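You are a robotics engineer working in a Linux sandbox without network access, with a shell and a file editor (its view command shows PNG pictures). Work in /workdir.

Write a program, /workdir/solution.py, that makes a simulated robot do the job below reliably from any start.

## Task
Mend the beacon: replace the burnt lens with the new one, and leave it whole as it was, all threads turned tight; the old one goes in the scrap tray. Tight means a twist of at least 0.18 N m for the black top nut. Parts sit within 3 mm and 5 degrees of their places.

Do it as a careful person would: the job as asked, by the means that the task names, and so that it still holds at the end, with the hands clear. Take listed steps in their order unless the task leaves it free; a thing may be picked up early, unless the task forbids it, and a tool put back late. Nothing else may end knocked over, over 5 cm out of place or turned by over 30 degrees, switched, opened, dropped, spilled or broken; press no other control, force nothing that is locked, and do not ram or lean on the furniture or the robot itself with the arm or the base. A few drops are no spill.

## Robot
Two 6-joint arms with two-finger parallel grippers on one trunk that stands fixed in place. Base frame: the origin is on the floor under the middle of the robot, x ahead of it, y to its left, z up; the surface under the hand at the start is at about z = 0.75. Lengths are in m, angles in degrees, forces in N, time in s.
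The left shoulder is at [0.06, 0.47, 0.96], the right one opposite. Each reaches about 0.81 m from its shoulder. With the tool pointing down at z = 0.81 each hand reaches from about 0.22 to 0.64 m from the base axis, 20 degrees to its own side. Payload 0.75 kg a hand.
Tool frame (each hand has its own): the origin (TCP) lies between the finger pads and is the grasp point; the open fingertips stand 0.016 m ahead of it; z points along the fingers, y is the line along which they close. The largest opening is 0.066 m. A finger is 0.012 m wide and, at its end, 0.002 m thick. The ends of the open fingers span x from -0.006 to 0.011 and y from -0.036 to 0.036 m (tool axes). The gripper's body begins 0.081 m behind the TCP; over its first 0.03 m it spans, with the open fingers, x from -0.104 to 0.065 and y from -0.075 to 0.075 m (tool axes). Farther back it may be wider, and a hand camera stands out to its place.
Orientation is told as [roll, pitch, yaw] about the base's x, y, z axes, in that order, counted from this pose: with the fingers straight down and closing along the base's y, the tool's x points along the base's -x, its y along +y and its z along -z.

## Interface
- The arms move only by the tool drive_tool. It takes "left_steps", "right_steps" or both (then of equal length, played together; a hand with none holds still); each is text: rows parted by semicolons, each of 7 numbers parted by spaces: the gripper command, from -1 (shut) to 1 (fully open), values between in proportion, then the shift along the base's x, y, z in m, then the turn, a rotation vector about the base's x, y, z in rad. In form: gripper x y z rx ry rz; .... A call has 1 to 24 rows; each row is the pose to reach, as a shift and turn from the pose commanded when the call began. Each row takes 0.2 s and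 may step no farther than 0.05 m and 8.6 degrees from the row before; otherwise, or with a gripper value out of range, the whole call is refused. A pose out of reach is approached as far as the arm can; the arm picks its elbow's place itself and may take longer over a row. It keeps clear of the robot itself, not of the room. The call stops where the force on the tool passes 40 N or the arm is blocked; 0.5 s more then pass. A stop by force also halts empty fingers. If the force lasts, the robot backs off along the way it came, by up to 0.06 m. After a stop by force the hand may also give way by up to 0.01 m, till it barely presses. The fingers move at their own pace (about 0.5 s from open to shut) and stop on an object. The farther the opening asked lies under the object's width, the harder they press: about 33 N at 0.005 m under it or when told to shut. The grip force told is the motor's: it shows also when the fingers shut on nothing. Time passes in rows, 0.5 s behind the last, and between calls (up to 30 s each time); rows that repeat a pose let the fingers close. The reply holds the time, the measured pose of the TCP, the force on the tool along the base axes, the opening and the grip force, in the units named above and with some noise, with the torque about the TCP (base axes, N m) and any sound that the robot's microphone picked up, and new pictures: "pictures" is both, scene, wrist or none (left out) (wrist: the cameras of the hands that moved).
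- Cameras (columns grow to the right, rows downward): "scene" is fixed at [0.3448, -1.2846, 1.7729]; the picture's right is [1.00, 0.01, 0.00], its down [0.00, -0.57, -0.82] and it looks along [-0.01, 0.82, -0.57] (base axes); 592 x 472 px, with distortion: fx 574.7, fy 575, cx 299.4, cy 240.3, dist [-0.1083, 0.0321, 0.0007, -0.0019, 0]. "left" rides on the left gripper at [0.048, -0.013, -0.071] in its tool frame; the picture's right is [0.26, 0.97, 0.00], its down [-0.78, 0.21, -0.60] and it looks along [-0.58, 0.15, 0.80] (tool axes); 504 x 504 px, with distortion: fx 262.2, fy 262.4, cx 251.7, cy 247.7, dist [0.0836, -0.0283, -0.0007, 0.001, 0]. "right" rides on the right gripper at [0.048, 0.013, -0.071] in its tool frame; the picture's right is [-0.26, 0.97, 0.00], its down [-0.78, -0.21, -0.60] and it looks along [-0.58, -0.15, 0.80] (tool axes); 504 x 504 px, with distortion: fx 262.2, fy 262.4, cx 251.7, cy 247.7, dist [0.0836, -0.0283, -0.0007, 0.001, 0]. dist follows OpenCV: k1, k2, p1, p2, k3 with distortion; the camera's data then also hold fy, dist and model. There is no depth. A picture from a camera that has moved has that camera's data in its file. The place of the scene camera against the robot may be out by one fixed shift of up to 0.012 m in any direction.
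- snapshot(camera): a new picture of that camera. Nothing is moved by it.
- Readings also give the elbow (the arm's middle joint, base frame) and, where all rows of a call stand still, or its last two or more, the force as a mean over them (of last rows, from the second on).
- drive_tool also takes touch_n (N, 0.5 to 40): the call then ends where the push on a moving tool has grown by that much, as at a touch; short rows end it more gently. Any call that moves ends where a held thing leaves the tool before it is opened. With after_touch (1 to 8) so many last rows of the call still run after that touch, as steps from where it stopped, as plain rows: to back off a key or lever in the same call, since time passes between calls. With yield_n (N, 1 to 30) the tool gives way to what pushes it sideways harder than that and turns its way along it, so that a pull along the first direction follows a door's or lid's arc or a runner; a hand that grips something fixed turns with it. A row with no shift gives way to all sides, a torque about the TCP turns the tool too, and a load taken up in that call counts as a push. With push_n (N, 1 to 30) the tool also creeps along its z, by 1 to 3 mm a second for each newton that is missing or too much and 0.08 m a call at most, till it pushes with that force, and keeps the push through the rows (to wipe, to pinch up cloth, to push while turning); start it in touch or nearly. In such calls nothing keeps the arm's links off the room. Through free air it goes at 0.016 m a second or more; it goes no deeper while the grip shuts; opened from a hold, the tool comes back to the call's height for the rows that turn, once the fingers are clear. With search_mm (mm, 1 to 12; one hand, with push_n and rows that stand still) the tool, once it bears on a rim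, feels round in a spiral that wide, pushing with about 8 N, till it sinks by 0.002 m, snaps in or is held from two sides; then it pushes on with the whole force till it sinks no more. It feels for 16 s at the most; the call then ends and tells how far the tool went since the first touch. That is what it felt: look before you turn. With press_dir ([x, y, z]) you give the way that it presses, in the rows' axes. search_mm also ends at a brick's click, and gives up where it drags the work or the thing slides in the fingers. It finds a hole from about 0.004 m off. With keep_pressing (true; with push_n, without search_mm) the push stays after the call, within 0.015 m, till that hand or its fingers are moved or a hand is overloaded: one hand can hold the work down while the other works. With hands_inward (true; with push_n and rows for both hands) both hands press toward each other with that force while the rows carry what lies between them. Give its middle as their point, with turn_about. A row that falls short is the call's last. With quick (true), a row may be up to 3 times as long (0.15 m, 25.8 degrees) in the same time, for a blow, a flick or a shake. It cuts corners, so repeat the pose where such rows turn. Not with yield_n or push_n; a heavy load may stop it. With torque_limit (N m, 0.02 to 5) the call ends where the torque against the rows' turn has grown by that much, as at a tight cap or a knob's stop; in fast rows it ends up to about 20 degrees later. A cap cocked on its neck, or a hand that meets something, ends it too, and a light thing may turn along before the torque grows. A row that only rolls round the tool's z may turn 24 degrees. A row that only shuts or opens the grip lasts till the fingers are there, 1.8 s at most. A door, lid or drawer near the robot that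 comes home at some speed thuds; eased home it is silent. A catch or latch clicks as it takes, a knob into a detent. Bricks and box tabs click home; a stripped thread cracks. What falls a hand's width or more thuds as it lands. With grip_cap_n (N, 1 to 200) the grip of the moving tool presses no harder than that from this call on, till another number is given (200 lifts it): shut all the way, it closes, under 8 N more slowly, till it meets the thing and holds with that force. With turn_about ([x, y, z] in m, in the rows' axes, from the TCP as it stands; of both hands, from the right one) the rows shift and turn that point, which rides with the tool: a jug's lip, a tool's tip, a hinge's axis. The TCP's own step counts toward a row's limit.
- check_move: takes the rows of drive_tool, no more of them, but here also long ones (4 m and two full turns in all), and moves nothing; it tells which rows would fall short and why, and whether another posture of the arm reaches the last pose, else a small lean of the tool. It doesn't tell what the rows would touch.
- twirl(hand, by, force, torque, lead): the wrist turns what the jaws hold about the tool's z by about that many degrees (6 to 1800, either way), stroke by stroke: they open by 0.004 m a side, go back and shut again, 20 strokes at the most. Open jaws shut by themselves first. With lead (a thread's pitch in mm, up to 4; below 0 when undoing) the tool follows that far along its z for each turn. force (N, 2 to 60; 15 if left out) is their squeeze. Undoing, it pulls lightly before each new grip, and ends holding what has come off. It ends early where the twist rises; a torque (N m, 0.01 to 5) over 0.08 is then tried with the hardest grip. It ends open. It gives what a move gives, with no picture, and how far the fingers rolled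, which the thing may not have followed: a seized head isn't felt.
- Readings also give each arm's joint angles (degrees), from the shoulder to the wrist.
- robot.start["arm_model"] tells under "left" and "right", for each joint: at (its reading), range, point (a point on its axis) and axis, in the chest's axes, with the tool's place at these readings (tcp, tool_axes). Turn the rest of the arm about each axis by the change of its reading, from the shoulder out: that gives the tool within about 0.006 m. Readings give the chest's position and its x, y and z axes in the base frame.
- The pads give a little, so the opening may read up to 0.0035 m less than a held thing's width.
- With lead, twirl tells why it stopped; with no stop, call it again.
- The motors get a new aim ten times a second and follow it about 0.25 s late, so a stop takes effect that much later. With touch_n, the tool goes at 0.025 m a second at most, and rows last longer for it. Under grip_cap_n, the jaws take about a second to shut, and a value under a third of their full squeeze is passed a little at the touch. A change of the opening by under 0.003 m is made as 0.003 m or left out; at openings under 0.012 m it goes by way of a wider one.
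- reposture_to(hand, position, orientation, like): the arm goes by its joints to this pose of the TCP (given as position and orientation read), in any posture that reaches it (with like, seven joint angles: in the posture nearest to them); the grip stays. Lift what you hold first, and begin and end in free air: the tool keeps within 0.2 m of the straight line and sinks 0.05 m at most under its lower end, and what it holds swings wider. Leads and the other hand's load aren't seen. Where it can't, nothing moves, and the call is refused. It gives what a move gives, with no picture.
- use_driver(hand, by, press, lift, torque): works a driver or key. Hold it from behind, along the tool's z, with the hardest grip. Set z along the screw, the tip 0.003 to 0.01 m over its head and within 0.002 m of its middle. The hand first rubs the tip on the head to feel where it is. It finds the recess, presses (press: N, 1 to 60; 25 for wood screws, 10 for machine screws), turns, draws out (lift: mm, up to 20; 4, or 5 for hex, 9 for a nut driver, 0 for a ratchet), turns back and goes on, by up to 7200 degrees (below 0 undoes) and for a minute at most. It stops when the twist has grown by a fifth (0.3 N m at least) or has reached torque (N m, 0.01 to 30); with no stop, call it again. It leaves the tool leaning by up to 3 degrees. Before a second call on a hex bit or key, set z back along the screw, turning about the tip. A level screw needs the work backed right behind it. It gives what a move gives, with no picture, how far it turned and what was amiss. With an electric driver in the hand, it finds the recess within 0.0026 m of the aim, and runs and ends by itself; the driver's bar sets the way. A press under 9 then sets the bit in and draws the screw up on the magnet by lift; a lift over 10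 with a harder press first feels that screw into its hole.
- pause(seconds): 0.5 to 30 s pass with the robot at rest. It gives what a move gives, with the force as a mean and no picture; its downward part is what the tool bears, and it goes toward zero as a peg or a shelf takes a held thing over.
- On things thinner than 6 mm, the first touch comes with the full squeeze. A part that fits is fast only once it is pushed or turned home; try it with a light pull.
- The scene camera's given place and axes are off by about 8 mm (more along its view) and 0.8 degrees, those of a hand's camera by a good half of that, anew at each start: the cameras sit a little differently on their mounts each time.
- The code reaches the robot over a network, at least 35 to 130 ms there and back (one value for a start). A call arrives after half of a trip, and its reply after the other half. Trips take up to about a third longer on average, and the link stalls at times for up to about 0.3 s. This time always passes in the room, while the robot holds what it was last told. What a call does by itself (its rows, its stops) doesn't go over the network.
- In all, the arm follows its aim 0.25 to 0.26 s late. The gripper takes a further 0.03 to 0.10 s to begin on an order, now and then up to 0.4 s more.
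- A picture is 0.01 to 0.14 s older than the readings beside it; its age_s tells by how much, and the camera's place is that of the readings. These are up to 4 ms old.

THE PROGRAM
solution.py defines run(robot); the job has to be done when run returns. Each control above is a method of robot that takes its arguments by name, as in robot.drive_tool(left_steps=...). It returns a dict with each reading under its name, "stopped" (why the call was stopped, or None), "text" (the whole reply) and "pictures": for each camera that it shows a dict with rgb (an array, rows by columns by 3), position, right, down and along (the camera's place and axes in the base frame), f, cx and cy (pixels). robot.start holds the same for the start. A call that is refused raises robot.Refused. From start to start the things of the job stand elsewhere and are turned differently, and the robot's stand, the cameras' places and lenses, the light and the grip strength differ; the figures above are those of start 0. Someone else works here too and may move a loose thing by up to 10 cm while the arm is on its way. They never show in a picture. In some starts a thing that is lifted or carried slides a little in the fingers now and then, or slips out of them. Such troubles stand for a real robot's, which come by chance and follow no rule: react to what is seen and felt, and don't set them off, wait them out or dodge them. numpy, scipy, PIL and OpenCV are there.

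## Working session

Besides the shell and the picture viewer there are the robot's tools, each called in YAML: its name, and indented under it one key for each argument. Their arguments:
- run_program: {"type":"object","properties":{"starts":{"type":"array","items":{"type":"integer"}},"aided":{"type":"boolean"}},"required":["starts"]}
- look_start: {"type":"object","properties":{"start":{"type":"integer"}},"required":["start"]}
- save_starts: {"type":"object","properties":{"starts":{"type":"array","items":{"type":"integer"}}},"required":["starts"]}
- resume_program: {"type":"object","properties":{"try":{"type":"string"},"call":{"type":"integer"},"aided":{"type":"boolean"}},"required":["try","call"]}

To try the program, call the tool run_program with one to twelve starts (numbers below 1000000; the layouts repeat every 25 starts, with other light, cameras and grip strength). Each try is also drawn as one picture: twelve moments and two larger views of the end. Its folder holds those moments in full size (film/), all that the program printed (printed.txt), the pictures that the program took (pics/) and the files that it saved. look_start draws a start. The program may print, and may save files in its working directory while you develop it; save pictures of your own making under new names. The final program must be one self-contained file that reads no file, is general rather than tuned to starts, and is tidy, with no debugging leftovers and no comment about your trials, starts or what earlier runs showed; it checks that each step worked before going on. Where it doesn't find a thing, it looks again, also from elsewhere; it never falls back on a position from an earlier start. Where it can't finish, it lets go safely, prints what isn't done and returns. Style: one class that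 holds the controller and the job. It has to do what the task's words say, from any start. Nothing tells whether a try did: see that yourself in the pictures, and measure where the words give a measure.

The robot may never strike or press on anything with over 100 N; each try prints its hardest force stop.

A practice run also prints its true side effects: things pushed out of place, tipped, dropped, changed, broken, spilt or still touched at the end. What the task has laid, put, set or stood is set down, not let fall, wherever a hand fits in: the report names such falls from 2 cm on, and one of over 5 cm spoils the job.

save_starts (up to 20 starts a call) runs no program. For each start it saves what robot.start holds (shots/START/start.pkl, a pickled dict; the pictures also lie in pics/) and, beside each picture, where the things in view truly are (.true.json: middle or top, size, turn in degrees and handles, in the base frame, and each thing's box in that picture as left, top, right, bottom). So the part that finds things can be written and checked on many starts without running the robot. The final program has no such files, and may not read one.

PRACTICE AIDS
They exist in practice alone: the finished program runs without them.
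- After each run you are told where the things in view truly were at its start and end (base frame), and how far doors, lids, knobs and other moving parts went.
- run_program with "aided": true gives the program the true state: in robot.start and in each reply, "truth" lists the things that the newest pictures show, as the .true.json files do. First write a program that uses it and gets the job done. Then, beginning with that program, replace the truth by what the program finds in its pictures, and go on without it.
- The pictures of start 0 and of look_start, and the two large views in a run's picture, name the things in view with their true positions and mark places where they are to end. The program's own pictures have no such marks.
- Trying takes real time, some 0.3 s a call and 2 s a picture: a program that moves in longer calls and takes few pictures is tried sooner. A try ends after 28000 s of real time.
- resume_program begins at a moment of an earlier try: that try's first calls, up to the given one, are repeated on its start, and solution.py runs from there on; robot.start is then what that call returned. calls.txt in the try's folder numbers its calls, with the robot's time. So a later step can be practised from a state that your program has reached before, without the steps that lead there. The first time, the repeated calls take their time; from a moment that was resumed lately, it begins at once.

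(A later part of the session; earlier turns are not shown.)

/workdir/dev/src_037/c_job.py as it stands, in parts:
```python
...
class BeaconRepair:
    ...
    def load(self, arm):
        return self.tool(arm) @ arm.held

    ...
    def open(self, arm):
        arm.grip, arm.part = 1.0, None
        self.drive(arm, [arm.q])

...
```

run_program:
  starts: [300,301,302,303,304,305,306,307,308,309,310,311]

```text
start 300: the program ran to its end; ended at 1138 s after 703 calls; force stops 0; side effects: none; picture: runs/037_start300/film.png
truly, at the start (base frame, m): beacon base middle [0.427, -0.008, 0.833], turned -82.0 degrees; green lens middle [0.427, -0.008, 0.802], turned -82.0 degrees; new lens middle [0.496, 0.155, 0.766], turned -100.0 degrees; red lens middle [0.427, -0.008, 0.866], turned -82.0 degrees; white sounder middle [0.427, -0.008, 0.894], turned -82.0 degrees; black top nut middle [0.427, -0.008, 0.917], turned -82.0 degrees; burnt lens middle [0.427, -0.008, 0.834], turned -82.0 degrees; col scrap top [0.437, -0.159, 0.754], turned -86.0 degrees; scrap tray middle [0.437, -0.159, 0.764], turned -86.0 degrees; case screw middle [0.622, 0.223, 0.768], turned 10.0 degrees; hard drive middle [0.642, -0.135, 0.76], turned -88.0 degrees; steel parts dish middle [0.64, 0.235, 0.771], turned -90.0 degrees; hard drive middle [0.643, -0.266, 0.76], turned -91.0 degrees; patch lead middle [0.652, 0.059, 0.753]
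truly, at the end (base frame, m): beacon base middle [0.427, -0.005, 0.833], turned -83.0 degrees; green lens middle [0.427, -0.005, 0.802], turned -83.0 degrees; new lens middle [0.427, -0.006, 0.834], turned -123.0 degrees; red lens middle [0.427, -0.006, 0.866], turned -149.0 degrees; white sounder middle [0.427, -0.005, 0.894], turned -89.0 degrees; black top nut middle [0.427, -0.005, 0.917], turned -164.0 degrees; burnt lens middle [0.442, -0.154, 0.77], turned -107.0 degrees; col scrap top [0.437, -0.158, 0.754], turned -86.0 degrees; scrap tray middle [0.437, -0.158, 0.764], turned -86.0 degrees
truly, parts that move: cable tester power switch slides from 0 (shut) to 12 (open) mm: 0 at the start, 0 to 0 on the way, 0 at the end; cable test button slides from 0 (shut) to 2 (open) mm: -0 at the start, -0 to -0 on the way, -0 at the end; dock clone button slides from 0 (shut) to 2 (open) mm: -0 at the start, -0 to -0 on the way, -0 at the end
The beacon is mended.

start 301: the program ran to its end; ended at 929 s after 563 calls; force stops 0; side effects: none; picture: runs/037_start301/film.png
truly, at the start (base frame, m): beacon base middle [0.357, 0.035, 0.863], turned -69.0 degrees; green lens middle [0.357, 0.035, 0.832], turned -69.0 degrees; new lens middle [0.357, 0.044, 0.766], turned -68.0 degrees; red lens middle [0.357, 0.035, 0.896], turned -69.0 degrees; white sounder middle [0.357, 0.035, 0.924], turned -69.0 degrees; black top nut middle [0.357, 0.035, 0.947], turned -69.0 degrees; burnt lens middle [0.357, 0.035, 0.864], turned -69.0 degrees; col scrap top [0.354, -0.247, 0.754], turned -80.0 degrees; scrap tray middle [0.354, -0.247, 0.764], turned -80.0 degrees; case screw middle [0.572, 0.123, 0.768], turned 10.0 degrees; hard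 drive middle [0.592, -0.235, 0.76], turned -89.0 degrees; steel parts dish middle [0.59, 0.135, 0.771], turned -90.0 degrees; case screw middle [0.6, 0.155, 0.768], turned -70.0 degrees; case screw middle [0.61, 0.117, 0.768], turned 125.0 degrees; patch lead middle [0.602, -0.041, 0.753]; hard drive middle [0.593, -0.366, 0.76], turned -91.0 degrees
truly, at the end (base frame, m): beacon base middle [0.351, 0.048, 0.833], turned -74.0 degrees; green lens middle [0.351, 0.048, 0.802], turned -74.0 degrees; new lens middle [0.352, 0.049, 0.834], turned -119.0 degrees; red lens middle [0.352, 0.048, 0.866], turned -73.0 degrees; white sounder middle [0.352, 0.048, 0.894], turned -51.0 degrees; black top nut middle [0.351, 0.048, 0.917], turned 96.0 degrees; burnt lens middle [0.355, -0.244, 0.77], turned -45.0 degrees; col scrap top [0.354, -0.247, 0.754], turned -80.0 degrees; scrap tray middle [0.354, -0.247, 0.764], turned -80.0 degrees
truly, parts that move: cable test button slides from 0 (shut) to 2 (open) mm: -0 at the start, -0 to -0 on the way, -0 at the end
Trouble: the new lens isn't where it was.
The beacon is mended.

start 302: the program ran to its end; ended at 643 s after 417 calls; force stops 0; side effects: none; picture: runs/037_start302/film.png
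truly, at the start (base frame, m): beacon base middle [0.29, 0.099, 0.833], turned -65.0 degrees; green lens middle [0.29, 0.099, 0.802], turned -65.0 degrees; new lens middle [0.271, 0.286, 0.766], turned -74.0 degrees; red lens middle [0.29, 0.099, 0.866], turned -65.0 degrees; white sounder middle [0.29, 0.099, 0.894], turned -65.0 degrees; black top nut middle [0.29, 0.099, 0.917], turned -65.0 degrees; burnt lens middle [0.29, 0.099, 0.834], turned -65.0 degrees; col scrap top [0.257, -0.097, 0.754], turned -90.0 degrees; scrap tray middle [0.257, -0.097, 0.764], turned -90.0 degrees; hard drive middle [0.492, -0.035, 0.76], turned -88.0 degrees; case screw middle [0.472, 0.323, 0.768], turned 10.0 degrees; steel parts dish middle [0.49, 0.335, 0.771], turned -90.0 degrees; case screw middle [0.5, 0.355, 0.768], turned -70.0 degrees; case screw middle [0.51, 0.317, 0.768], turned 125.0 degrees; hard drive middle [0.493, -0.166, 0.76], turned -91.0 degrees; right patch plug middle [0.568, 0.06, 0.757], turned -90.0 degrees
truly, at the end (base frame, m): beacon base middle [0.286, 0.104, 0.833], turned -68.0 degrees; green lens middle [0.286, 0.104, 0.802], turned -68.0 degrees; new lens middle [0.286, 0.104, 0.834], turned -102.0 degrees; red lens middle [0.286, 0.104, 0.866], turned -67.0 degrees; white sounder middle [0.287, 0.104, 0.894], turned -67.0 degrees; black top nut middle [0.286, 0.104, 0.917], turned 163.0 degrees; burnt lens middle [0.26, -0.093, 0.77], turned -85.0 degrees; col scrap top [0.257, -0.097, 0.754], turned -90.0 degrees; scrap tray middle [0.257, -0.097, 0.764], turned -90.0 degrees; cross screwdriver middle [0.435, -0.455, 0.765], turned -86.0 degrees; case screw middle [0.472, 0.323, 0.768], turned 10.0 degrees; steel parts dish middle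 [0.49, 0.335, 0.771], turned -90.0 degrees; hard drive middle [0.492, -0.295, 0.76], turned -89.0 degrees; case screw middle [0.5, 0.355, 0.768], turned -70.0 degrees; case screw middle [0.51, 0.317, 0.768], turned 125.0 degrees
truly, parts that move: cable tester power switch slides from 0 (shut) to 12 (open) mm: 0 at the start, 0 to 0 on the way, 0 at the end; dock clone button slides from 0 (shut) to 2 (open) mm: -0 at the start, -0 to -0 on the way, -0 at the end
The beacon is mended.

start 303: the program ran to its end; ended at 707 s after 455 calls; force stops 0; side effects: none; picture: runs/037_start303/film.png
truly, at the start (base frame, m): beacon base middle [0.36, 0.066, 0.833], turned -85.0 degrees; green lens middle [0.36, 0.066, 0.802], turned -85.0 degrees; new lens middle [0.343, 0.194, 0.766], turned -68.0 degrees; red lens middle [0.36, 0.066, 0.866], turned -85.0 degrees; white sounder middle [0.36, 0.066, 0.894], turned -85.0 degrees; black top nut middle [0.36, 0.066, 0.917], turned -85.0 degrees; burnt lens middle [0.36, 0.066, 0.834], turned -85.0 degrees; col scrap top [0.405, -0.218, 0.754], turned -129.0 degrees; scrap tray middle [0.405, -0.218, 0.764], turned -129.0 degrees; case screw middle [0.572, 0.223, 0.768], turned 10.0 degrees; steel parts dish middle [0.59, 0.235, 0.771], turned -90.0 degrees; case screw middle [0.6, 0.255, 0.768], turned -70.0 degrees; case screw middle [0.61, 0.217, 0.768], turned 125.0 degrees; hard drive middle [0.592, -0.135, 0.76], turned -88.0 degrees; patch lead middle [0.602, 0.059, 0.753]; hard drive middle [0.593, -0.266, 0.76], turned -91.0 degrees
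truly, at the end (base frame, m): beacon base middle [0.36, 0.07, 0.833], turned -83.0 degrees; green lens middle [0.36, 0.07, 0.802], turned -83.0 degrees; new lens middle [0.36, 0.07, 0.834], turned -91.0 degrees; red lens middle [0.36, 0.071, 0.866], turned -90.0 degrees; white sounder middle [0.36, 0.07, 0.894], turned -84.0 degrees; black top nut middle [0.36, 0.07, 0.917], turned 142.0 degrees; burnt lens middle [0.403, -0.221, 0.77], turned -150.0 degrees; col scrap top [0.405, -0.218, 0.754], turned -129.0 degrees; scrap tray middle [0.405, -0.218, 0.764], turned -129.0 degrees
truly, parts that move: dock clone button slides from 0 (shut) to 2 (open) mm: -0 at the start, -0 to -0 on the way, -0 at the end; dock test button slides from 0 (shut) to 2 (open) mm: -0 at the start, -0 to -0 on the way, -0 at the end; label print button slides from 0 (shut) to 2 (open) mm: -0 at the start, -0 to -0 on the way, -0 at the end; cable tester power switch slides from 0 (shut) to 12 (open) mm: 0 at the start, 0 to 0 on the way, 0 at the end
The beacon is mended.

start 304: the program ran to its end; ended at 779 s after 476 calls; force stops 0; side effects: none; picture: runs/037_start304/film.png
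truly, at the start (base frame, m): beacon base middle [0.407, 0.04, 0.833], turned -114.0 degrees; green lens middle [0.407, 0.04, 0.802], turned -114.0 degrees; new lens middle [0.451, 0.211, 0.766], turned -111.0 degrees; red lens middle [0.407, 0.04, 0.866], turned -114.0 degrees; white sounder middle [0.407, 0.04, 0.894], turned -114.0 degrees; black top nut middle [0.407, 0.04, 0.917], turned -114.0 degrees; burnt lens middle [0.407, 0.04, 0.834], turned -114.0 degrees; col scrap top [0.357, -0.153, 0.754], turned -108.0 degrees; scrap tray middle [0.357, -0.153, 0.764], turned -108.0 degrees; hard drive middle [0.592, -0.085, 0.76], turned -88.0 degrees; hard drive middle [0.593, -0.216, 0.76], turned -91.0 degrees; hard drive middle [0.592, -0.345, 0.76], turned -89.0 degrees; steel parts dish middle [0.59, 0.285, 0.771], turned -90.0 degrees; patch lead middle [0.602, 0.109, 0.753]
truly, at the end (base frame, m): beacon base middle [0.404, 0.04, 0.833], turned -114.0 degrees; green lens middle [0.404, 0.04, 0.802], turned -114.0 degrees; new lens middle [0.404, 0.04, 0.834], turned -180.0 degrees; red lens middle [0.405, 0.04, 0.866], turned -116.0 degrees; white sounder middle [0.405, 0.04, 0.894], turned -116.0 degrees; black top nut middle [0.404, 0.04, 0.917], turned 109.0 degrees; burnt lens middle [0.357, -0.154, 0.77], turned -161.0 degrees; col scrap top [0.357, -0.153, 0.754], turned -108.0 degrees; scrap tray middle [0.357, -0.153, 0.764], turned -108.0 degrees
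truly, parts that move: cable tester power switch slides from 0 (shut) to 12 (open) mm: 0 at the start, 0 to 0 on the way, 0 at the end; cable test button slides from 0 (shut) to 2 (open) mm: -0 at the start, -0 to -0 on the way, -0 at the end; label print button slides from 0 (shut) to 2 (open) mm: -0 at the start, -0 to -0 on the way, -0 at the end; dock clone button slides from 0 (shut) to 2 (open) mm: -0 at the start, -0 to -0 on the way, -0 at the end
The beacon is mended.

start 305: the program ran to its end; ended at 1051 s after 607 calls; force stops 0; side effects: none; picture: runs/037_start305/film.png
truly, at the start (base frame, m): beacon base middle [0.406, 0.008, 0.833], turned -75.0 degrees; green lens middle [0.406, 0.008, 0.802], turned -75.0 degrees; new lens middle [0.447, 0.194, 0.766], turned -91.0 degrees; red lens middle [0.406, 0.008, 0.866], turned -75.0 degrees; white sounder middle [0.406, 0.008, 0.894], turned -75.0 degrees; black top nut middle [0.406, 0.008, 0.917], turned -75.0 degrees; burnt lens middle [0.406, 0.008, 0.834], turned -75.0 degrees; col scrap top [0.475, -0.215, 0.754], turned -103.0 degrees; scrap tray middle [0.475, -0.215, 0.764], turned -103.0 degrees; case screw middle [0.622, 0.223, 0.768], turned 10.0 degrees; hard drive middle [0.642, -0.135, 0.76], turned -88.0 degrees; steel parts dish middle [0.64, 0.235, 0.771], turned -90.0 degrees; hard drive middle [0.643, -0.266, 0.76], turned -91.0 degrees; case screw middle [0.66, 0.217, 0.768], turned 125.0 degrees; case screw middle [0.65, 0.255, 0.768], turned -70.0 degrees; patch lead middle [0.652, 0.059, 0.753]
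truly, at the end (base frame, m): beacon base middle [0.402, 0.003, 0.833], turned -69.0 degrees; green lens middle [0.402, 0.003, 0.802], turned -69.0 degrees; new lens middle [0.403, 0.003, 0.834], turned -113.0 degrees; red lens middle [0.403, 0.003, 0.866], turned -24.0 degrees; white sounder middle [0.402, 0.003, 0.894], turned -67.0 degrees; black top nut middle [0.402, 0.003, 0.917], turned 162.0 degrees; burnt lens middle [0.481, -0.212, 0.77], turned -92.0 degrees; col scrap top [0.475, -0.215, 0.754], turned -103.0 degrees; scrap tray middle [0.475, -0.215, 0.764], turned -103.0 degrees
truly, parts that move: label print button slides from 0 (shut) to 2 (open) mm: -0 at the start, -0 to -0 on the way, -0 at the end; dock clone button slides from 0 (shut) to 2 (open) mm: -0 at the start, -0 to -0 on the way, -0 at the end; dock test button slides from 0 (shut) to 2 (open) mm: -0 at the start, -0 to -0 on the way, -0 at the end
The beacon is mended.

start 306: the program ran to its end; ended at 710 s after 447 calls; force stops 0; side effects: none; picture: runs/037_start306/film.png
truly, at the start (base frame, m): beacon base middle [0.266, -0.065, 0.833], turned -73.0 degrees; green lens middle [0.266, -0.065, 0.802], turned -73.0 degrees; new lens middle [0.24, 0.113, 0.766], turned -84.0 degrees; red lens middle [0.266, -0.065, 0.866], turned -73.0 degrees; white sounder middle [0.266, -0.065, 0.894], turned -73.0 degrees; black top nut middle [0.266, -0.065, 0.917], turned -73.0 degrees; burnt lens middle [0.266, -0.065, 0.834], turned -73.0 degrees; col scrap top [0.311, -0.254, 0.754], turned -101.0 degrees; scrap tray middle [0.311, -0.254, 0.764], turned -101.0 degrees; hard drive middle [0.493, -0.316, 0.76], turned -91.0 degrees; hard drive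 middle [0.492, -0.185, 0.76], turned -88.0 degrees; hard drive middle [0.492, -0.445, 0.76], turned -89.0 degrees; case screw middle [0.472, 0.173, 0.768], turned 10.0 degrees; label print button middle [0.655, -0.37, 0.822], slid to -0.0 (shut 0.0, open 0.002); patch lead middle [0.502, 0.009, 0.753]; steel parts dish middle [0.49, 0.185, 0.771], turned -90.0 degrees
truly, at the end (base frame, m): beacon base middle [0.265, -0.07, 0.833], turned -78.0 degrees; green lens middle [0.265, -0.07, 0.802], turned -77.0 degrees; new lens middle [0.265, -0.069, 0.834], turned -136.0 degrees; red lens middle [0.265, -0.069, 0.866], turned -74.0 degrees; white sounder middle [0.264, -0.07, 0.894], turned -75.0 degrees; black top nut middle [0.265, -0.07, 0.917], turned 144.0 degrees; burnt lens middle [0.31, -0.256, 0.77], turned -93.0 degrees; col scrap top [0.311, -0.254, 0.754], turned -101.0 degrees; scrap tray middle [0.311, -0.254, 0.764], turned -101.0 degrees; hard drive middle [0.493, -0.316, 0.76], turned -91.0 degrees; hard drive middle [0.492, -0.445, 0.76], turned -89.0 degrees; steel parts dish middle [0.49, 0.185, 0.771], turned -90.0 degrees; hard drive middle [0.492, -0.185, 0.76], turned -88.0 degrees
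truly, parts that move: label print button slides from 0 (shut) to 2 (open) mm: -0 at the start, -0 to -0 on the way, -0 at the end; dock clone button slides from 0 (shut) to 2 (open) mm: -0 at the start, -0 to -0 on the way, -0 at the end; dock test button slides from 0 (shut) to 2 (open) mm: -0 at the start, -0 to -0 on the way, -0 at the end; cable tester power switch slides from 0 (shut) to 12 (open) mm: 0 at the start, 0 to 0 on the way, 0 at the end; cable test button slides from 0 (shut) to 2 (open) mm: -0 at the start, -0 to -0 on the way, -0 at the end
Trouble: the new lens can't be put on as it is held.
The beacon is mended.

start 307: the program ran to its end; ended at 969 s after 516 calls; force stops 0; side effects: none; picture: runs/037_start307/film.png
truly, at the start (base frame, m): beacon base middle [0.501, -0.085, 0.833], turned -114.0 degrees; green lens middle [0.501, -0.085, 0.802], turned -114.0 degrees; new lens middle [0.508, 0.027, 0.766], turned -66.0 degrees; red lens middle [0.501, -0.085, 0.866], turned -114.0 degrees; white sounder middle [0.501, -0.085, 0.894], turned -114.0 degrees; black top nut middle [0.501, -0.085, 0.917], turned -114.0 degrees; burnt lens middle [0.501, -0.085, 0.834], turned -114.0 degrees; col scrap top [0.415, -0.324, 0.754], turned -101.0 degrees; case screw middle [0.622, 0.123, 0.768], turned 10.0 degrees; steel parts dish middle [0.64, 0.135, 0.771], turned -90.0 degrees; case screw middle [0.65, 0.155, 0.768], turned -70.0 degrees; case screw middle [0.66, 0.117, 0.768], turned 125.0 degrees; scrap tray middle [0.415, -0.324, 0.764], turned -101.0 degrees; patch lead middle [0.652, -0.041, 0.753]
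truly, at the end (base frame, m): beacon base middle [0.501, -0.084, 0.833], turned -114.0 degrees; green lens middle [0.501, -0.084, 0.802], turned -114.0 degrees; new lens middle [0.502, -0.084, 0.834], turned -64.0 degrees; red lens middle [0.502, -0.084, 0.866], turned -114.0 degrees; white sounder middle [0.502, -0.085, 0.894], turned -114.0 degrees; black top nut middle [0.719, -0.158, 0.761], turned -37.0 degrees; burnt lens middle [0.413, -0.324, 0.77], turned -91.0 degrees; col scrap top [0.415, -0.324, 0.754], turned -101.0 degrees; scrap tray middle [0.415, -0.324, 0.764], turned -101.0 degrees
truly, parts that move: cable tester power switch slides from 0 (shut) to 12 (open) mm: 0 at the start, 0 to 0 on the way, 0 at the end; cable test button slides from 0 (shut) to 2 (open) mm: -0 at the start, -0 to -0 on the way, -0 at the end; label print button slides from 0 (shut) to 2 (open) mm: -0 at the start, -0 to -0 on the way, -0 at the end
Trouble: the hand didn't get to its place.
Trouble: the fingers missed the nut.
Trouble: no grip serves to move the nut.
Trouble: no grip serves to move the nut.
Trouble: no grip serves to move the nut.
Trouble: no grip serves to move the nut.
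Trouble: no grip serves to move the nut.
Trouble: no grip serves to move the nut.
Not done: the beacon isn't whole; the nut isn't drawn tight; the work isn't checked.

start 308: the program ran to its end; ended at 663 s after 410 calls; force stops 0; side effects: none; picture: runs/037_start308/film.png
truly, at the start (base frame, m): beacon base middle [0.319, -0.093, 0.833], turned -107.0 degrees; green lens middle [0.319, -0.093, 0.802], turned -107.0 degrees; new lens middle [0.401, -0.003, 0.766], turned -123.0 degrees; red lens middle [0.319, -0.093, 0.866], turned -107.0 degrees; white sounder middle [0.319, -0.093, 0.894], turned -107.0 degrees; black top nut middle [0.319, -0.093, 0.917], turned -107.0 degrees; burnt lens middle [0.319, -0.093, 0.834], turned -107.0 degrees; col scrap top [0.353, -0.313, 0.754], turned -125.0 degrees; case screw middle [0.522, 0.123, 0.768], turned 10.0 degrees; steel parts dish middle [0.54, 0.135, 0.771], turned -90.0 degrees; case screw middle [0.56, 0.117, 0.768], turned 125.0 degrees; case screw middle [0.55, 0.155, 0.768], turned -70.0 degrees; patch lead middle [0.552, -0.041, 0.753]; scrap tray middle [0.353, -0.313, 0.764], turned -125.0 degrees; left patch plug middle [0.618, -0.04, 0.757], turned -90.0 degrees; hard drive middle [0.543, -0.366, 0.76], turned -91.0 degrees
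truly, at the end (base frame, m): beacon base middle [0.32, -0.098, 0.833], turned -112.0 degrees; green lens middle [0.32, -0.098, 0.802], turned -112.0 degrees; new lens middle [0.321, -0.098, 0.834], turned -127.0 degrees; red lens middle [0.321, -0.097, 0.866], turned -112.0 degrees; white sounder middle [0.32, -0.097, 0.894], turned -112.0 degrees; black top nut middle [0.32, -0.098, 0.917], turned 117.0 degrees; burnt lens middle [0.353, -0.313, 0.77], turned -130.0 degrees; col scrap top [0.353, -0.313, 0.754], turned -125.0 degrees; scrap tray middle [0.353, -0.313, 0.764], turned -125.0 degrees
truly, parts that move: cable tester power switch slides from 0 (shut) to 12 (open) mm: 0 at the start, 0 to 0 on the way, 0 at the end; dock clone button slides from 0 (shut) to 2 (open) mm: -0 at the start, -0 to -0 on the way, -0 at the end; cable test button slides from 0 (shut) to 2 (open) mm: -0 at the start, -0 to -0 on the way, -0 at the end; label print button slides from 0 (shut) to 2 (open) mm: -0 at the start, -0 to -0 on the way, -0 at the end
The beacon is mended.

start 309: the program ran to its end; ended at 661 s after 409 calls; force stops 0; side effects: none; picture: runs/037_start309/film.png
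truly, at the start (base frame, m): beacon base middle [0.289, 0.106, 0.833], turned -80.0 degrees; green lens middle [0.289, 0.106, 0.802], turned -80.0 degrees; new lens middle [0.33, 0.205, 0.766], turned -85.0 degrees; red lens middle [0.289, 0.106, 0.866], turned -80.0 degrees; white sounder middle [0.289, 0.106, 0.894], turned -80.0 degrees; black top nut middle [0.289, 0.106, 0.917], turned -80.0 degrees; burnt lens middle [0.289, 0.106, 0.834], turned -80.0 degrees; col scrap top [0.355, -0.117, 0.754], turned -83.0 degrees; scrap tray middle [0.355, -0.117, 0.764], turned -83.0 degrees; case screw middle [0.522, 0.323, 0.768], turned 10.0 degrees; steel parts dish middle [0.54, 0.335, 0.771], turned -90.0 degrees; case screw middle [0.56, 0.317, 0.768], turned 125.0 degrees; hard drive middle [0.542, -0.035, 0.76], turned -88.0 degrees; patch lead middle [0.552, 0.159, 0.753]; hard drive middle [0.543, -0.166, 0.76], turned -91.0 degrees; left patch plug middle [0.618, 0.16, 0.757], turned -90.0 degrees
truly, at the end (base frame, m): beacon base middle [0.287, 0.118, 0.833], turned -79.0 degrees; green lens middle [0.287, 0.118, 0.802], turned -79.0 degrees; new lens middle [0.287, 0.117, 0.834], turned 155.0 degrees; red lens middle [0.287, 0.119, 0.866], turned -57.0 degrees; white sounder middle [0.287, 0.118, 0.894], turned -80.0 degrees; black top nut middle [0.287, 0.118, 0.917], turned 143.0 degrees; burnt lens middle [0.355, -0.118, 0.77], turned -51.0 degrees; col scrap top [0.355, -0.117, 0.754], turned -83.0 degrees; scrap tray middle [0.355, -0.117, 0.764], turned -83.0 degrees; cross screwdriver middle [0.485, -0.455, 0.765], turned -86.0 degrees
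truly, parts that move: dock clone button slides from 0 (shut) to 2 (open) mm: -0 at the start, -0 to -0 on the way, -0 at the end; dock test button slides from 0 (shut) to 2 (open) mm: -0 at the start, -0 to -0 on the way, -0 at the end; label print button slides from 0 (shut) to 2 (open) mm: -0 at the start, -0 to -0 on the way, -0 at the end; dock erase button slides from 0 (shut) to 2 (open) mm: -0 at the start, -0 to -0 on the way, -0 at the end; cable tester power switch slides from 0 (shut) to 12 (open) mm: 0 at the start, 0 to 0 on the way, 0 at the end; cable test button slides from 0 (shut) to 2 (open) mm: -0 at the start, -0 to -0 on the way, -0 at the end
The beacon is mended.

start 310: the program ran to its end; ended at 1005 s after 590 calls; force stops 0; side effects: none; picture: runs/037_start310/film.png
truly, at the start (base frame, m): beacon base middle [0.348, 0.157, 0.863], turned -137.0 degrees; green lens middle [0.348, 0.157, 0.832], turned -137.0 degrees; new lens middle [0.351, 0.169, 0.766], turned -104.0 degrees; red lens middle [0.348, 0.157, 0.896], turned -137.0 degrees; white sounder middle [0.348, 0.156, 0.924], turned -137.0 degrees; black top nut middle [0.348, 0.156, 0.947], turned -137.0 degrees; burnt lens middle [0.348, 0.157, 0.864], turned -137.0 degrees; col scrap top [0.357, -0.109, 0.754], turned 78.0 degrees; scrap tray middle [0.357, -0.109, 0.764], turned 78.0 degrees; hard drive middle [0.542, -0.135, 0.76], turned -88.0 degrees; patch lead middle [0.552, 0.059, 0.753]; right patch plug middle [0.618, -0.04, 0.757], turned -90.0 degrees; left patch plug middle [0.618, 0.06, 0.757], turned -90.0 degrees; case screw middle [0.522, 0.223, 0.768], turned 10.0 degrees; hard drive middle [0.543, -0.266, 0.76], turned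 -91.0 degrees; steel parts dish middle [0.54, 0.235, 0.771], turned -90.0 degrees
truly, at the end (base frame, m): beacon base middle [0.351, 0.16, 0.833], turned -136.0 degrees; green lens middle [0.352, 0.16, 0.802], turned -136.0 degrees; new lens middle [0.351, 0.161, 0.834], turned -134.0 degrees; red lens middle [0.351, 0.16, 0.866], turned -135.0 degrees; white sounder middle [0.352, 0.16, 0.894], turned -136.0 degrees; black top nut middle [0.351, 0.16, 0.917], turned 95.0 degrees; burnt lens middle [0.355, -0.111, 0.77], turned -175.0 degrees; col scrap top [0.357, -0.109, 0.754], turned 78.0 degrees; scrap tray middle [0.357, -0.109, 0.764], turned 78.0 degrees; case screw middle [0.522, 0.223, 0.768], turned 10.0 degrees
truly, parts that move: label print button slides from 0 (shut) to 2 (open) mm: -0 at the start, -0 to -0 on the way, -0 at the end; cable tester power switch slides from 0 (shut) to 12 (open) mm: 0 at the start, 0 to 0 on the way, 0 at the end; cable test button slides from 0 (shut) to 2 (open) mm: -0 at the start, -0 to -0 on the way, -0 at the end
Trouble: the new lens isn't where it was.
Trouble: the beacon isn't where it was.
The beacon is mended.

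start 311: the program ran to its end; ended at 638 s after 397 calls; force stops 0; side effects: none; picture: runs/037_start311/film.png
truly, at the start (base frame, m): beacon base middle [0.285, 0.153, 0.833], turned -151.0 degrees; green lens middle [0.286, 0.154, 0.802], turned -152.0 degrees; new lens middle [0.391, 0.222, 0.766], turned 12.0 degrees; red lens middle [0.286, 0.154, 0.866], turned -151.0 degrees; white sounder middle [0.285, 0.154, 0.894], turned -151.0 degrees; black top nut middle [0.285, 0.153, 0.917], turned -152.0 degrees; burnt lens middle [0.286, 0.154, 0.834], turned -151.0 degrees; col scrap top [0.295, -0.069, 0.754], turned -102.0 degrees; scrap tray middle [0.295, -0.069, 0.764], turned -102.0 degrees; hard drive middle [0.492, -0.085, 0.76], turned -89.0 degrees; hard drive middle [0.493, -0.216, 0.76], turned -91.0 degrees; patch lead middle [0.503, 0.109, 0.753]; right patch plug middle [0.568, 0.01, 0.757], turned -90.0 degrees; case screw middle [0.472, 0.273, 0.768], turned 10.0 degrees; steel parts dish middle [0.49, 0.285, 0.771], turned -90.0 degrees; case screw middle [0.5, 0.305, 0.768], turned -70.0 degrees
truly, at the end (base frame, m): beacon base middle [0.284, 0.153, 0.833], turned -152.0 degrees; green lens middle [0.285, 0.154, 0.802], turned -152.0 degrees; new lens middle [0.284, 0.154, 0.834], turned -78.0 degrees; red lens middle [0.284, 0.154, 0.866], turned -152.0 degrees; white sounder middle [0.285, 0.154, 0.894], turned -175.0 degrees; black top nut middle [0.284, 0.153, 0.917], turned 93.0 degrees; burnt lens middle [0.297, -0.07, 0.77], turned -174.0 degrees; col scrap top [0.295, -0.069, 0.754], turned -102.0 degrees; case screw middle [0.472, 0.273, 0.768], turned 10.0 degrees; steel parts dish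 middle [0.49, 0.285, 0.771], turned -90.0 degrees; case screw middle [0.5, 0.305, 0.768], turned -70.0 degrees; cross screwdriver middle [0.435, -0.505, 0.765], turned -86.0 degrees; scrap tray middle [0.295, -0.069, 0.764], turned -102.0 degrees; hard drive middle [0.492, -0.345, 0.76], turned -89.0 degrees; case screw middle [0.51, 0.267, 0.768], turned 125.0 degrees; hard drive middle [0.493, -0.216, 0.76], turned -91.0 degrees
truly, parts that move: cable tester power switch slides from 0 (shut) to 12 (open) mm: 0 at the start, 0 to 0 on the way, 0 at the end; cable test button slides from 0 (shut) to 2 (open) mm: -0 at the start, -0 to -0 on the way, -0 at the end
The beacon is mended.
```

```bash
cd /workdir && d=runs/037_start307; ls $d $d/film; cat $d/printed.txt; python - <<'E'
import pickle,numpy as np
C=pickle.load(open('/workdir/runs/037_start307/calls.pkl','rb')) if __import__('os').path.exists('/workdir/runs/037_start307/calls.pkl') else None
print(None if C is None else len(C))
E
sed -n 100,112p $d/calls.txt | cut -c1-260
```

```text
runs/037_start307:
calls.txt
film
film.png
pics
printed.txt
solution.py

runs/037_start307/film:
00_0s.png
01_40s.png
02_81s.png
03_123s.png
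04_174s.png
05_222s.png
06_315s.png
07_394s.png
08_553s.png
09_765s.png
10_850s.png
11_969s.png
Trouble: the hand didn't get to its place.
Trouble: the fingers missed the nut.
Trouble: no grip serves to move the nut.
Trouble: no grip serves to move the nut.
Trouble: no grip serves to move the nut.
Trouble: no grip serves to move the nut.
Trouble: no grip serves to move the nut.
Trouble: no grip serves to move the nut.
Not done: the beacon isn't whole; the nut isn't drawn tight; the work isn't checked.
None
100 198.2 s drive_tool
101 199.7 s drive_tool
102 204.9 s drive_tool
103 205.9 s drive_tool
104 211.2 s drive_tool
105 211.2 s snapshot
106 212.1 s drive_tool
107 212.9 s drive_tool
108 213.8 s drive_tool
109 214.7 s drive_tool
110 216.3 s drive_tool
111 221.5 s drive_tool
112 222.5 s drive_tool
```

View /workdir/runs/037_start307/film.png

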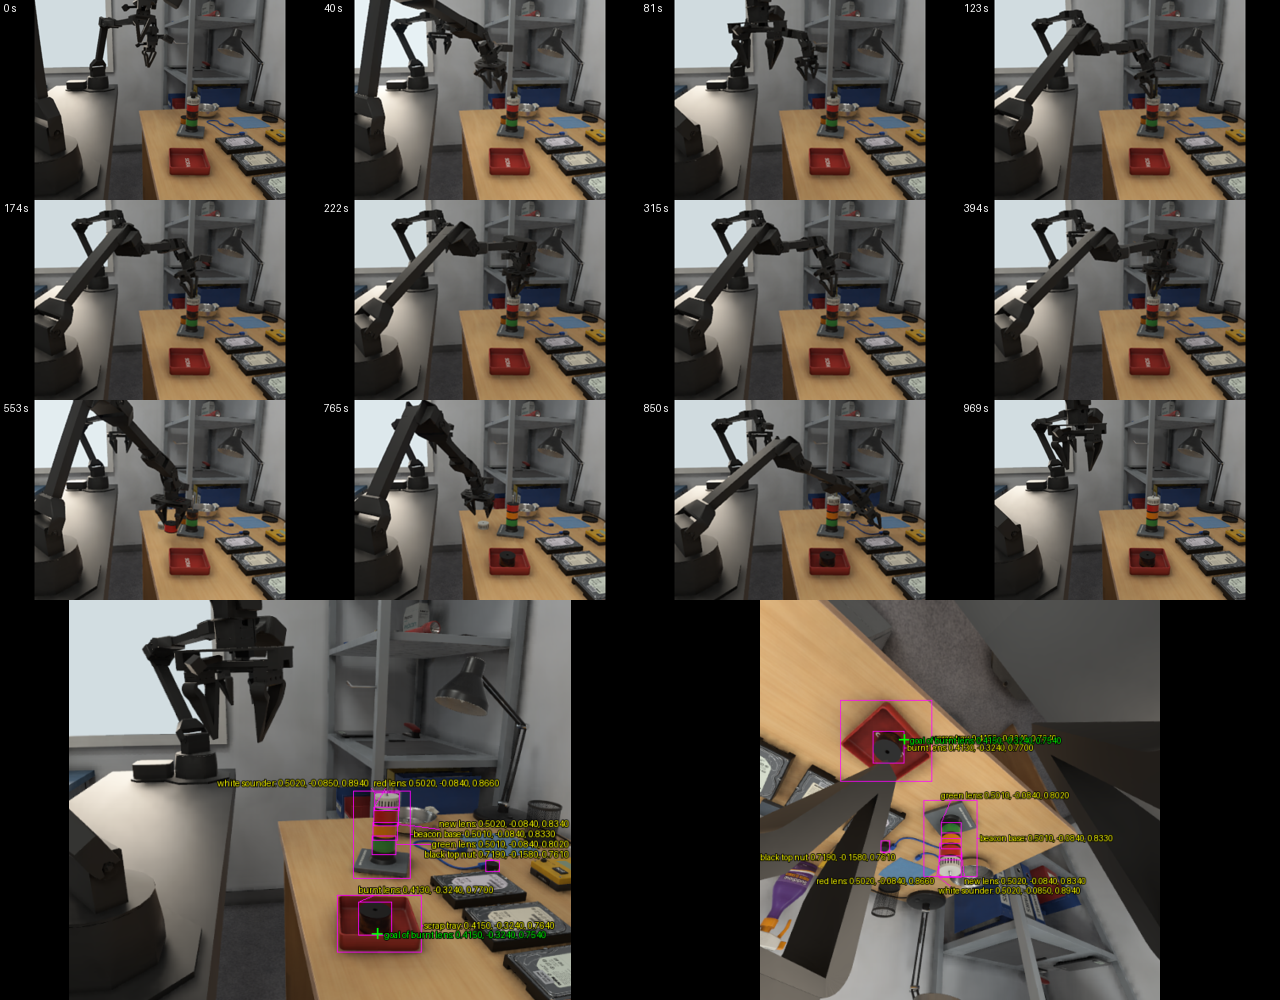

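```bash
cd /workdir && d=runs/037_start307; awk '$2>300 && $2<450' $d/calls.txt | awk '{printf "%s:%s:%s ", $1,$2,substr($4,1,2)} END{print ""}'; python - <<'E'
import glob,json,cv2,numpy as np
d='/workdir/runs/037_start307'
L=[l.split() for l in open(d+'/calls.txt') if l[0].isdigit()]
sn=[(int(l[0]),float(l[1])) for l in L if l[3]=='snapshot']
fs=sorted([f for f in glob.glob(d+'/pics/*.json') if not f.split('/')[-1].startswith('000')],key=lambda f:int(f.split('/')[-1].split('_')[0]))
print(len(sn),len(fs)); ims=[]
for (n,t),f in zip(sn,fs):
    if 300<t<450:
        p=json.load(open(f)); print(n,t,f.split('/')[-1],np.round(p['position'],4))
        im=cv2.imread(f[:-5]+'.png')[150:430,130:410].copy(); cv2.putText(im,f'{n} {t:.0f}s',(4,16),0,0.55,(0,255,255),2); ims.append(im)
ims=ims[-15:]
while len(ims)%5: ims.append(0*ims[0])
cv2.imwrite('/workdir/dev/n307.png',np.vstack([np.hstack(ims[i:i+5]) for i in range(0,len(ims),5)]))
E
```

```text
156:301.0:dr 157:301.8:dr 158:303.2:dr 159:308.5:dr 160:309.5:dr 161:314.9:dr 162:315.0:sn 163:316.1:dr 164:316.9:dr 165:318.1:dr 166:319.0:re 167:319.8:re 168:324.5:dr 169:324.6:sn 170:326.9:dr 171:329.9:dr 172:330.1:sn 173:330.9:dr 174:331.7:dr 175:332.6:dr 176:334.0:dr 177:339.2:dr 178:340.2:dr 179:345.4:dr 180:345.5:sn 181:347.0:dr 182:352.3:dr 183:353.3:dr 184:358.6:dr 185:358.7:sn 186:360.1:dr 187:360.9:dr 188:361.7:dr 189:362.5:dr 190:363.4:dr 191:364.2:dr 192:365.0:dr 193:365.8:dr 194:367.4:dr 195:372.7:dr 196:373.5:re 197:374.5:dr 198:379.8:dr 199:379.9:sn 200:380.9:dr 201:381.8:dr 202:383.0:dr 203:383.8:dr 204:384.6:dr 205:385.4:dr 206:386.2:dr 207:387.2:dr 208:388.6:dr 209:393.8:dr 210:394.7:re 211:395.7:dr 212:400.9:dr 213:401.0:sn 214:402.3:dr 215:403.1:dr 216:403.9:dr 217:404.7:dr 218:405.5:dr 219:407.2:dr 220:408.0:re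 221:409.2:dr 222:409.3:sn 223:410.2:re 224:411.0:re 225:416.1:dr 226:416.2:sn 227:419.7:dr 228:419.8:sn 229:423.6:dr 230:423.7:sn 231:428.4:dr 232:433.9:dr 233:435.9:dr 234:436.0:sn 235:441.5:dr 236:444.6:dr 237:444.7:sn 
89 89
162 315.0 194_right.json [ 0.4391 -0.0309  0.9826]
169 324.6 201_right.json [ 0.4239 -0.1453  1.0404]
172 330.1 204_right.json [ 0.4402 -0.0313  0.9805]
180 345.5 213_right.json [ 0.4395 -0.0305  0.9786]
185 358.7 219_right.json [ 0.4401 -0.0308  0.9776]
199 379.9 234_right.json [ 0.4411 -0.032   0.9789]
213 401.0 249_right.json [ 0.4407 -0.0314  0.9882]
222 409.3 258_right.json [ 0.44   -0.03    0.9794]
226 416.2 263_right.json [ 0.3957 -0.1722  1.0606]
228 419.8 265_right.json [ 0.4832 -0.2192  1.0621]
230 423.7 267_right.json [ 0.3743 -0.1962  1.0118]
234 436.0 271_left.json [0.5253 0.1688 0.8663]
237 444.7 275_left.json [0.4006 0.0311 0.8697]
```

View /workdir/dev/n307.png

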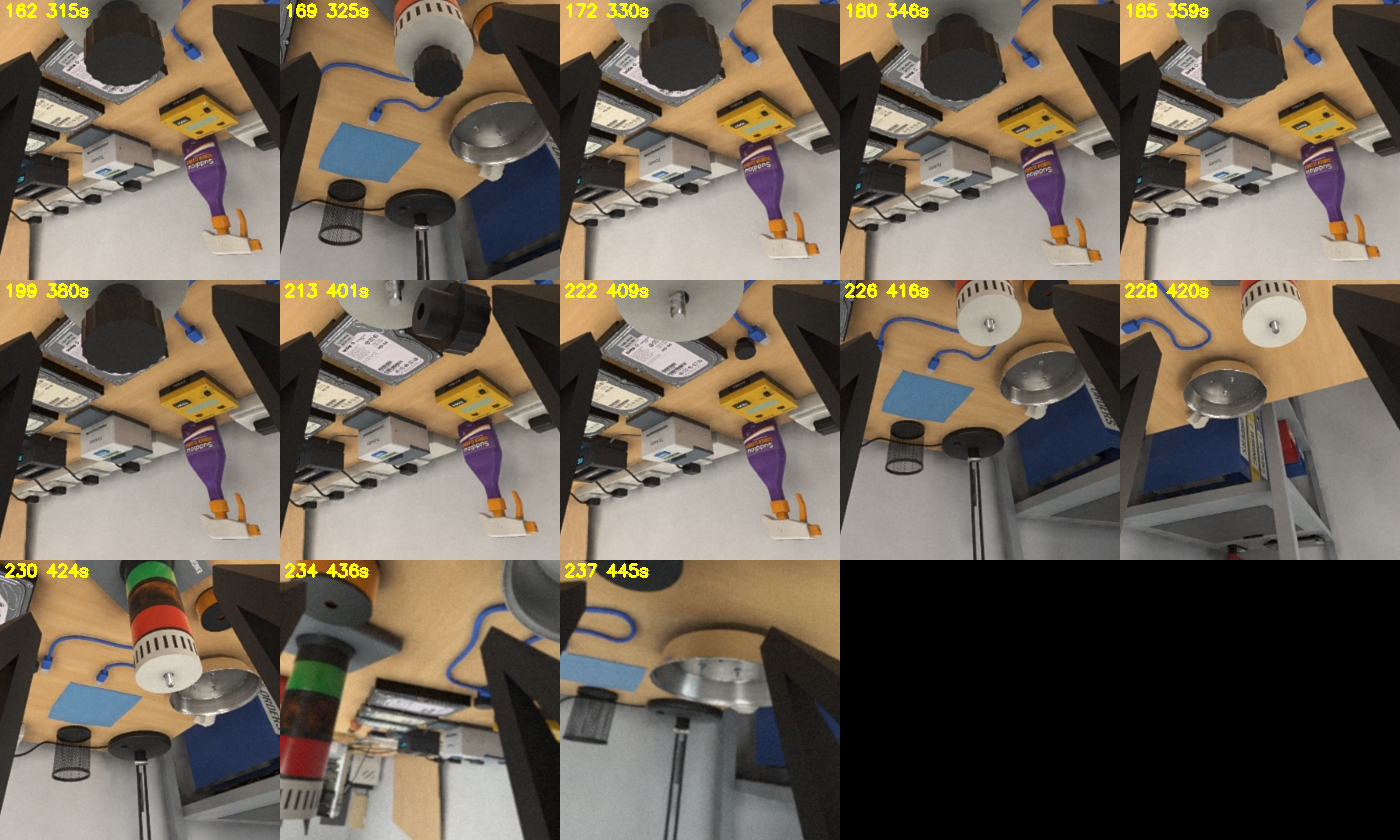

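```bash
cd /workdir && cat dev/trace.py | cut -c1-220; cat dev/mode_turn.py dev/mode_rod.py | cut -c1-220; ls dev/mode_*
```

```text
# ======== development harness
import pickle, os, sys, traceback, time as _time
np.set_printoptions(suppress=True, precision=1, linewidth=220, floatmode='fixed')
LOG = open('dev.txt', 'w')
TN = {'beacon': 'beacon base', 'new': 'new lens', 'red': 'red lens', 'burnt': 'burnt lens', 'sounder': 'white sounder', 'nut': 'black top nut', 'tray': 'scrap tray', 'green': 'green lens'}
class Rec:
    def __init__(s, robot): s.r = robot; s.start = robot.start; s.Refused = robot.Refused; s.n = 0; s.t = 0; s.truth = {}; s.depth = 0; s.calls = []
    def __getattr__(s, name):
        if name.startswith('__'): raise AttributeError(name)
        def f(**k):
            s.n += 1
            try: o = getattr(s.r, name)(**k)
            except s.Refused as e:
                log('REFUSED', e, str(k)[:600], ' | previous:', str(s.calls[-1][:2])[-500:], s.calls[-1][2]['text'][:900]); raise
            s.t = o.get('t', s.t); s.calls.append((name, k, {a: b for a, b in o.items() if a != 'pictures'}))
            for t in o.get('truth', []): s.truth[t['name']] = t
            extra = [l for l in o['text'].split('\n') if not l.startswith(('left', 'right', 'chest', 't:', 'taken', 'truth'))]
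            if extra: log('   >', {a: b for a, b in k.items() if 'steps' not in a and a not in ('position', 'orientation', 'like')}, ' '.join(extra)[:260])
            return o
        return f
def log(*a): print('%4d %5.0f' % (REC.n, REC.t), ' ' * REC.depth, *a, file=LOG, flush=True)
def mm(x): return np.asarray(x) * ([1e3] * 3 + [57.3] * 3)[:len(x)]
def overlay(view, k=2):
    im = cv2.resize((255 * (view.image.clip(0, 255) / 255.) ** .75).astype(np.uint8), None, fx=k, fy=k, interpolation=cv2.INTER_CUBIC)
    for f in getattr(view, 'fits', []):
        if f is None or not hasattr(f, 'edges'): continue
        for a, g in zip(to_pixels(view, apply(f.T, f.edges[:, :3])), f.good):
            cv2.circle(im, tuple(np.round((a + .5) * k - .5).astype(int)), 1, (0, 255, 255) if g else (255, 0, 255), -1)
    os.makedirs('ov', exist_ok=True); cv2.imwrite(f'ov/{view.n}.jpg', im[..., ::-1], [1, 80])
_measure, _detect, _make_view, INDET = measure, detect, make_view, []
def make_view(p):
    v = _make_view(p); v.n = REC.n; v.fits = []; return v
def measure(view, name, *a, **k):
    f = _measure(view, name, *a, **k)
    if not INDET:
        view.fits.append(f); overlay(view); log('. pic', view.n, name, 'score %.2f share %.2f like %.2f' % (f.score, f.share, likeness(view, name, a[0], f.T[None])[0]), 'moved', mm(gap(inverse(a[1]) @ f.T, np.eye(4))))
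    return f
def detect(view, name, *a, **k):
    INDET.append(1); f = _detect(view, name, *a, **k); INDET.pop()
    if f: view.fits.append(f); overlay(view); log('. pic', view.n, 'detect', name, 'merit %.2f score %.2f' % (f.merit, f.score), mm(middle_of(name, inverse(a[1]) @ f.T)), 'tilt %.0f' % np.degrees(np.arccos((inverse(a[1])
    return f
def short(x):
    if isinstance(x, SimpleNamespace): return getattr(x, 'hand', '') or ('pic%d' % x.n if hasattr(x, 'n') else '')
    if isinstance(x, np.ndarray):
        if x.shape == (4, 4): return '%s h%.0f l%.0f' % (mm(x[:3, 3]).round().astype(int), np.degrees(np.arctan2(-x[0, 1], x[1, 1])), np.degrees(np.arccos(abs(x[2, 2]).clip(0, 1))))
        return str(mm(x)) if x.shape == (3,) else '[]'
    if isinstance(x, (list, tuple)): return '[..]'
    return '%.4f' % x if isinstance(x, float) else str(x)
def armstate(j, a):
    s = 'tcp-B %s w %.1f Fz %.1f M %.2f' % (mm(j.tool(a)[:3, 3] - j.state[18:21]), a.width * 1e3, a.push, a.twist)
    if a.part: s += ' foot-B %s tilt %s' % (mm(j.load(a)[:3, 3] - j.state[18:21]), np.degrees(j.load(a)[:2, 2]))
    return s
def trace(name, before=False, after=None):
    f = getattr(BeaconRepair, name)
    def g(j, *a, **k):
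        head = '%s(%s)' % (name, ', '.join([short(x) for x in a] + ['%s=%s' % (p, short(q)) for p, q in k.items()]))
        if before: log(head)
        REC.depth += before; t0 = _time.process_time()
        try: r = f(j, *a, **k)
        except Exception as e:
            if not getattr(e, 'shown', 0): log('!!!', name, repr(e), '' if type(e) is RuntimeError else traceback.format_exc()); e.shown = 1
            raise
        finally: REC.depth -= before
        if after: log(name + ' ends' if before else head, '->', short(r), after(j, a, r))
        return r
    setattr(BeaconRepair, name, g)
def err_beacon(j, a, r):
    t = REC.truth.get('beacon base')
    return 'B %s yaw %.1f' % (mm(j.state[18:21]), np.degrees(j.state[21])) + (' true %s %s tilt %s' % (mm(np.array(t['centre']) - .083 * UP), t['yaw'], t['tilt']) if t else '')
def places(j, a, r): return ' '.join('%s%s %s true %s' % (n, '?' * (n in j.missing), mm(middle_of(n, p)), mm(REC.truth.get(TN[n], {}).get('centre', [0, 0, 0]))) for n, p in j.places.items())
arm0 = lambda j, a, r: armstate(j, a[0])
for n in 'shift pick thread carry_beacon unscrew tighten check find_beacon recover leave face_beacon'.split(): trace(n, True)
for n in 'survey find set_down'.split(): trace(n, True, places)
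trace('learn', False, err_beacon)
for n in 'lower aim shut rise'.split(): trace(n, False, arm0)
trace('reach', False, lambda j, a, r: 'miss %s' % mm(gap(a[1], j.tool(a[0]))))
trace('travel', False, lambda j, a, r: 'miss %s' % mm(gap(a[1], j.tool(a[0]))))
trace('wind', False, lambda j, a, r: 'turns %.2f ' % j.unscrewed + armstate(j, a[0].arm))
trace('plan_strokes', False, lambda j, a, r: '%s swing %.0f lean %.0f' % (r.arm.hand, np.degrees(r.swing), np.degrees(np.arccos(-r.held[2, 2]))))
for n in 'shows is_on_rod'.split(): trace(n, False, lambda j, a, r: '')
_sn = BeaconRepair.study_nut
def _quiet(j, m):
    INDET.append(1)
    try: return _sn(j, m)
    finally: INDET.pop()
BeaconRepair.study_nut = _quiet
trace('feel_for_rod', True, arm0); trace('put_aside', True)
trace('study_nut', True, lambda j, a, r: 'axis %s true %s' % (None if r is None else 100 * r[:3, 2], REC.truth.get(TN['nut'])))
def run(robot):
    global REC
    REC = Rec(robot); j = BeaconRepair(REC)
    try: MODE(j)
    except Exception: log(traceback.format_exc()); print('CRASH')
    finally:
        pickle.dump(REC.calls, open('calls.pkl', 'wb')); pickle.dump({k: v for k, v in j.__dict__.items() if k != 'robot'}, open('job.pkl', 'wb'))
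        log('END mishaps', dict(j.troubles), 'corner', mm(j.corner), j.undone(), 'cpu %.0f' % _time.process_time())
def MODE(j):
    j.survey()
    if j.state[20] > TABLE + 0.015:
        print('perched'); j.leave(); return
    h0 = j.heading
    for target in (h0 - np.radians(24), h0):
        j.heading = target
        for _ in range(4):
            if "beacon" in j.missing: j.attempt(j.find_beacon)
            elif j.is_askew(): j.attempt(j.straighten)
            else: break
        t = REC.truth.get('beacon base')
        print('wanted %.1f got %.1f' % (np.degrees(target - h0), np.degrees(j.state[21] - h0)), t['centre'], t['yaw'], t['tilt'])
    j.leave()
_shift = BeaconRepair.shift
OUT = []
def probe(j, name):
    on = name in j.stack
    if on: j.stack.pop()
    try: got = j.fell_onto_rod(name)
    finally:
        if on: j.stack.append(name)
    OUT.append('%s %s %s' % (name, 'on' if on else 'off', 'ok' if got == on else 'WRONG'))
def shift(j, name, **k):
    if name in j.stack: probe(j, name)
    _shift(j, name, **k)
    if name not in j.stack and "nut" not in j.stack or name == 'new' and name in j.stack: probe(j, name)
    if name == 'burnt' and 'new' not in j.stack and not any(o.startswith('new') for o in OUT): probe(j, 'new')
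BeaconRepair.shift = shift
def MODE(j):
    for _ in range(40):
        j.attempt(j.step)
        if 'new' in j.stack: break
    j.leave(); print('; '.join(OUT))
dev/mode_drop.py
dev/mode_full.py
dev/mode_rod.py
dev/mode_skew.py
dev/mode_survey.py
dev/mode_turn.py
```

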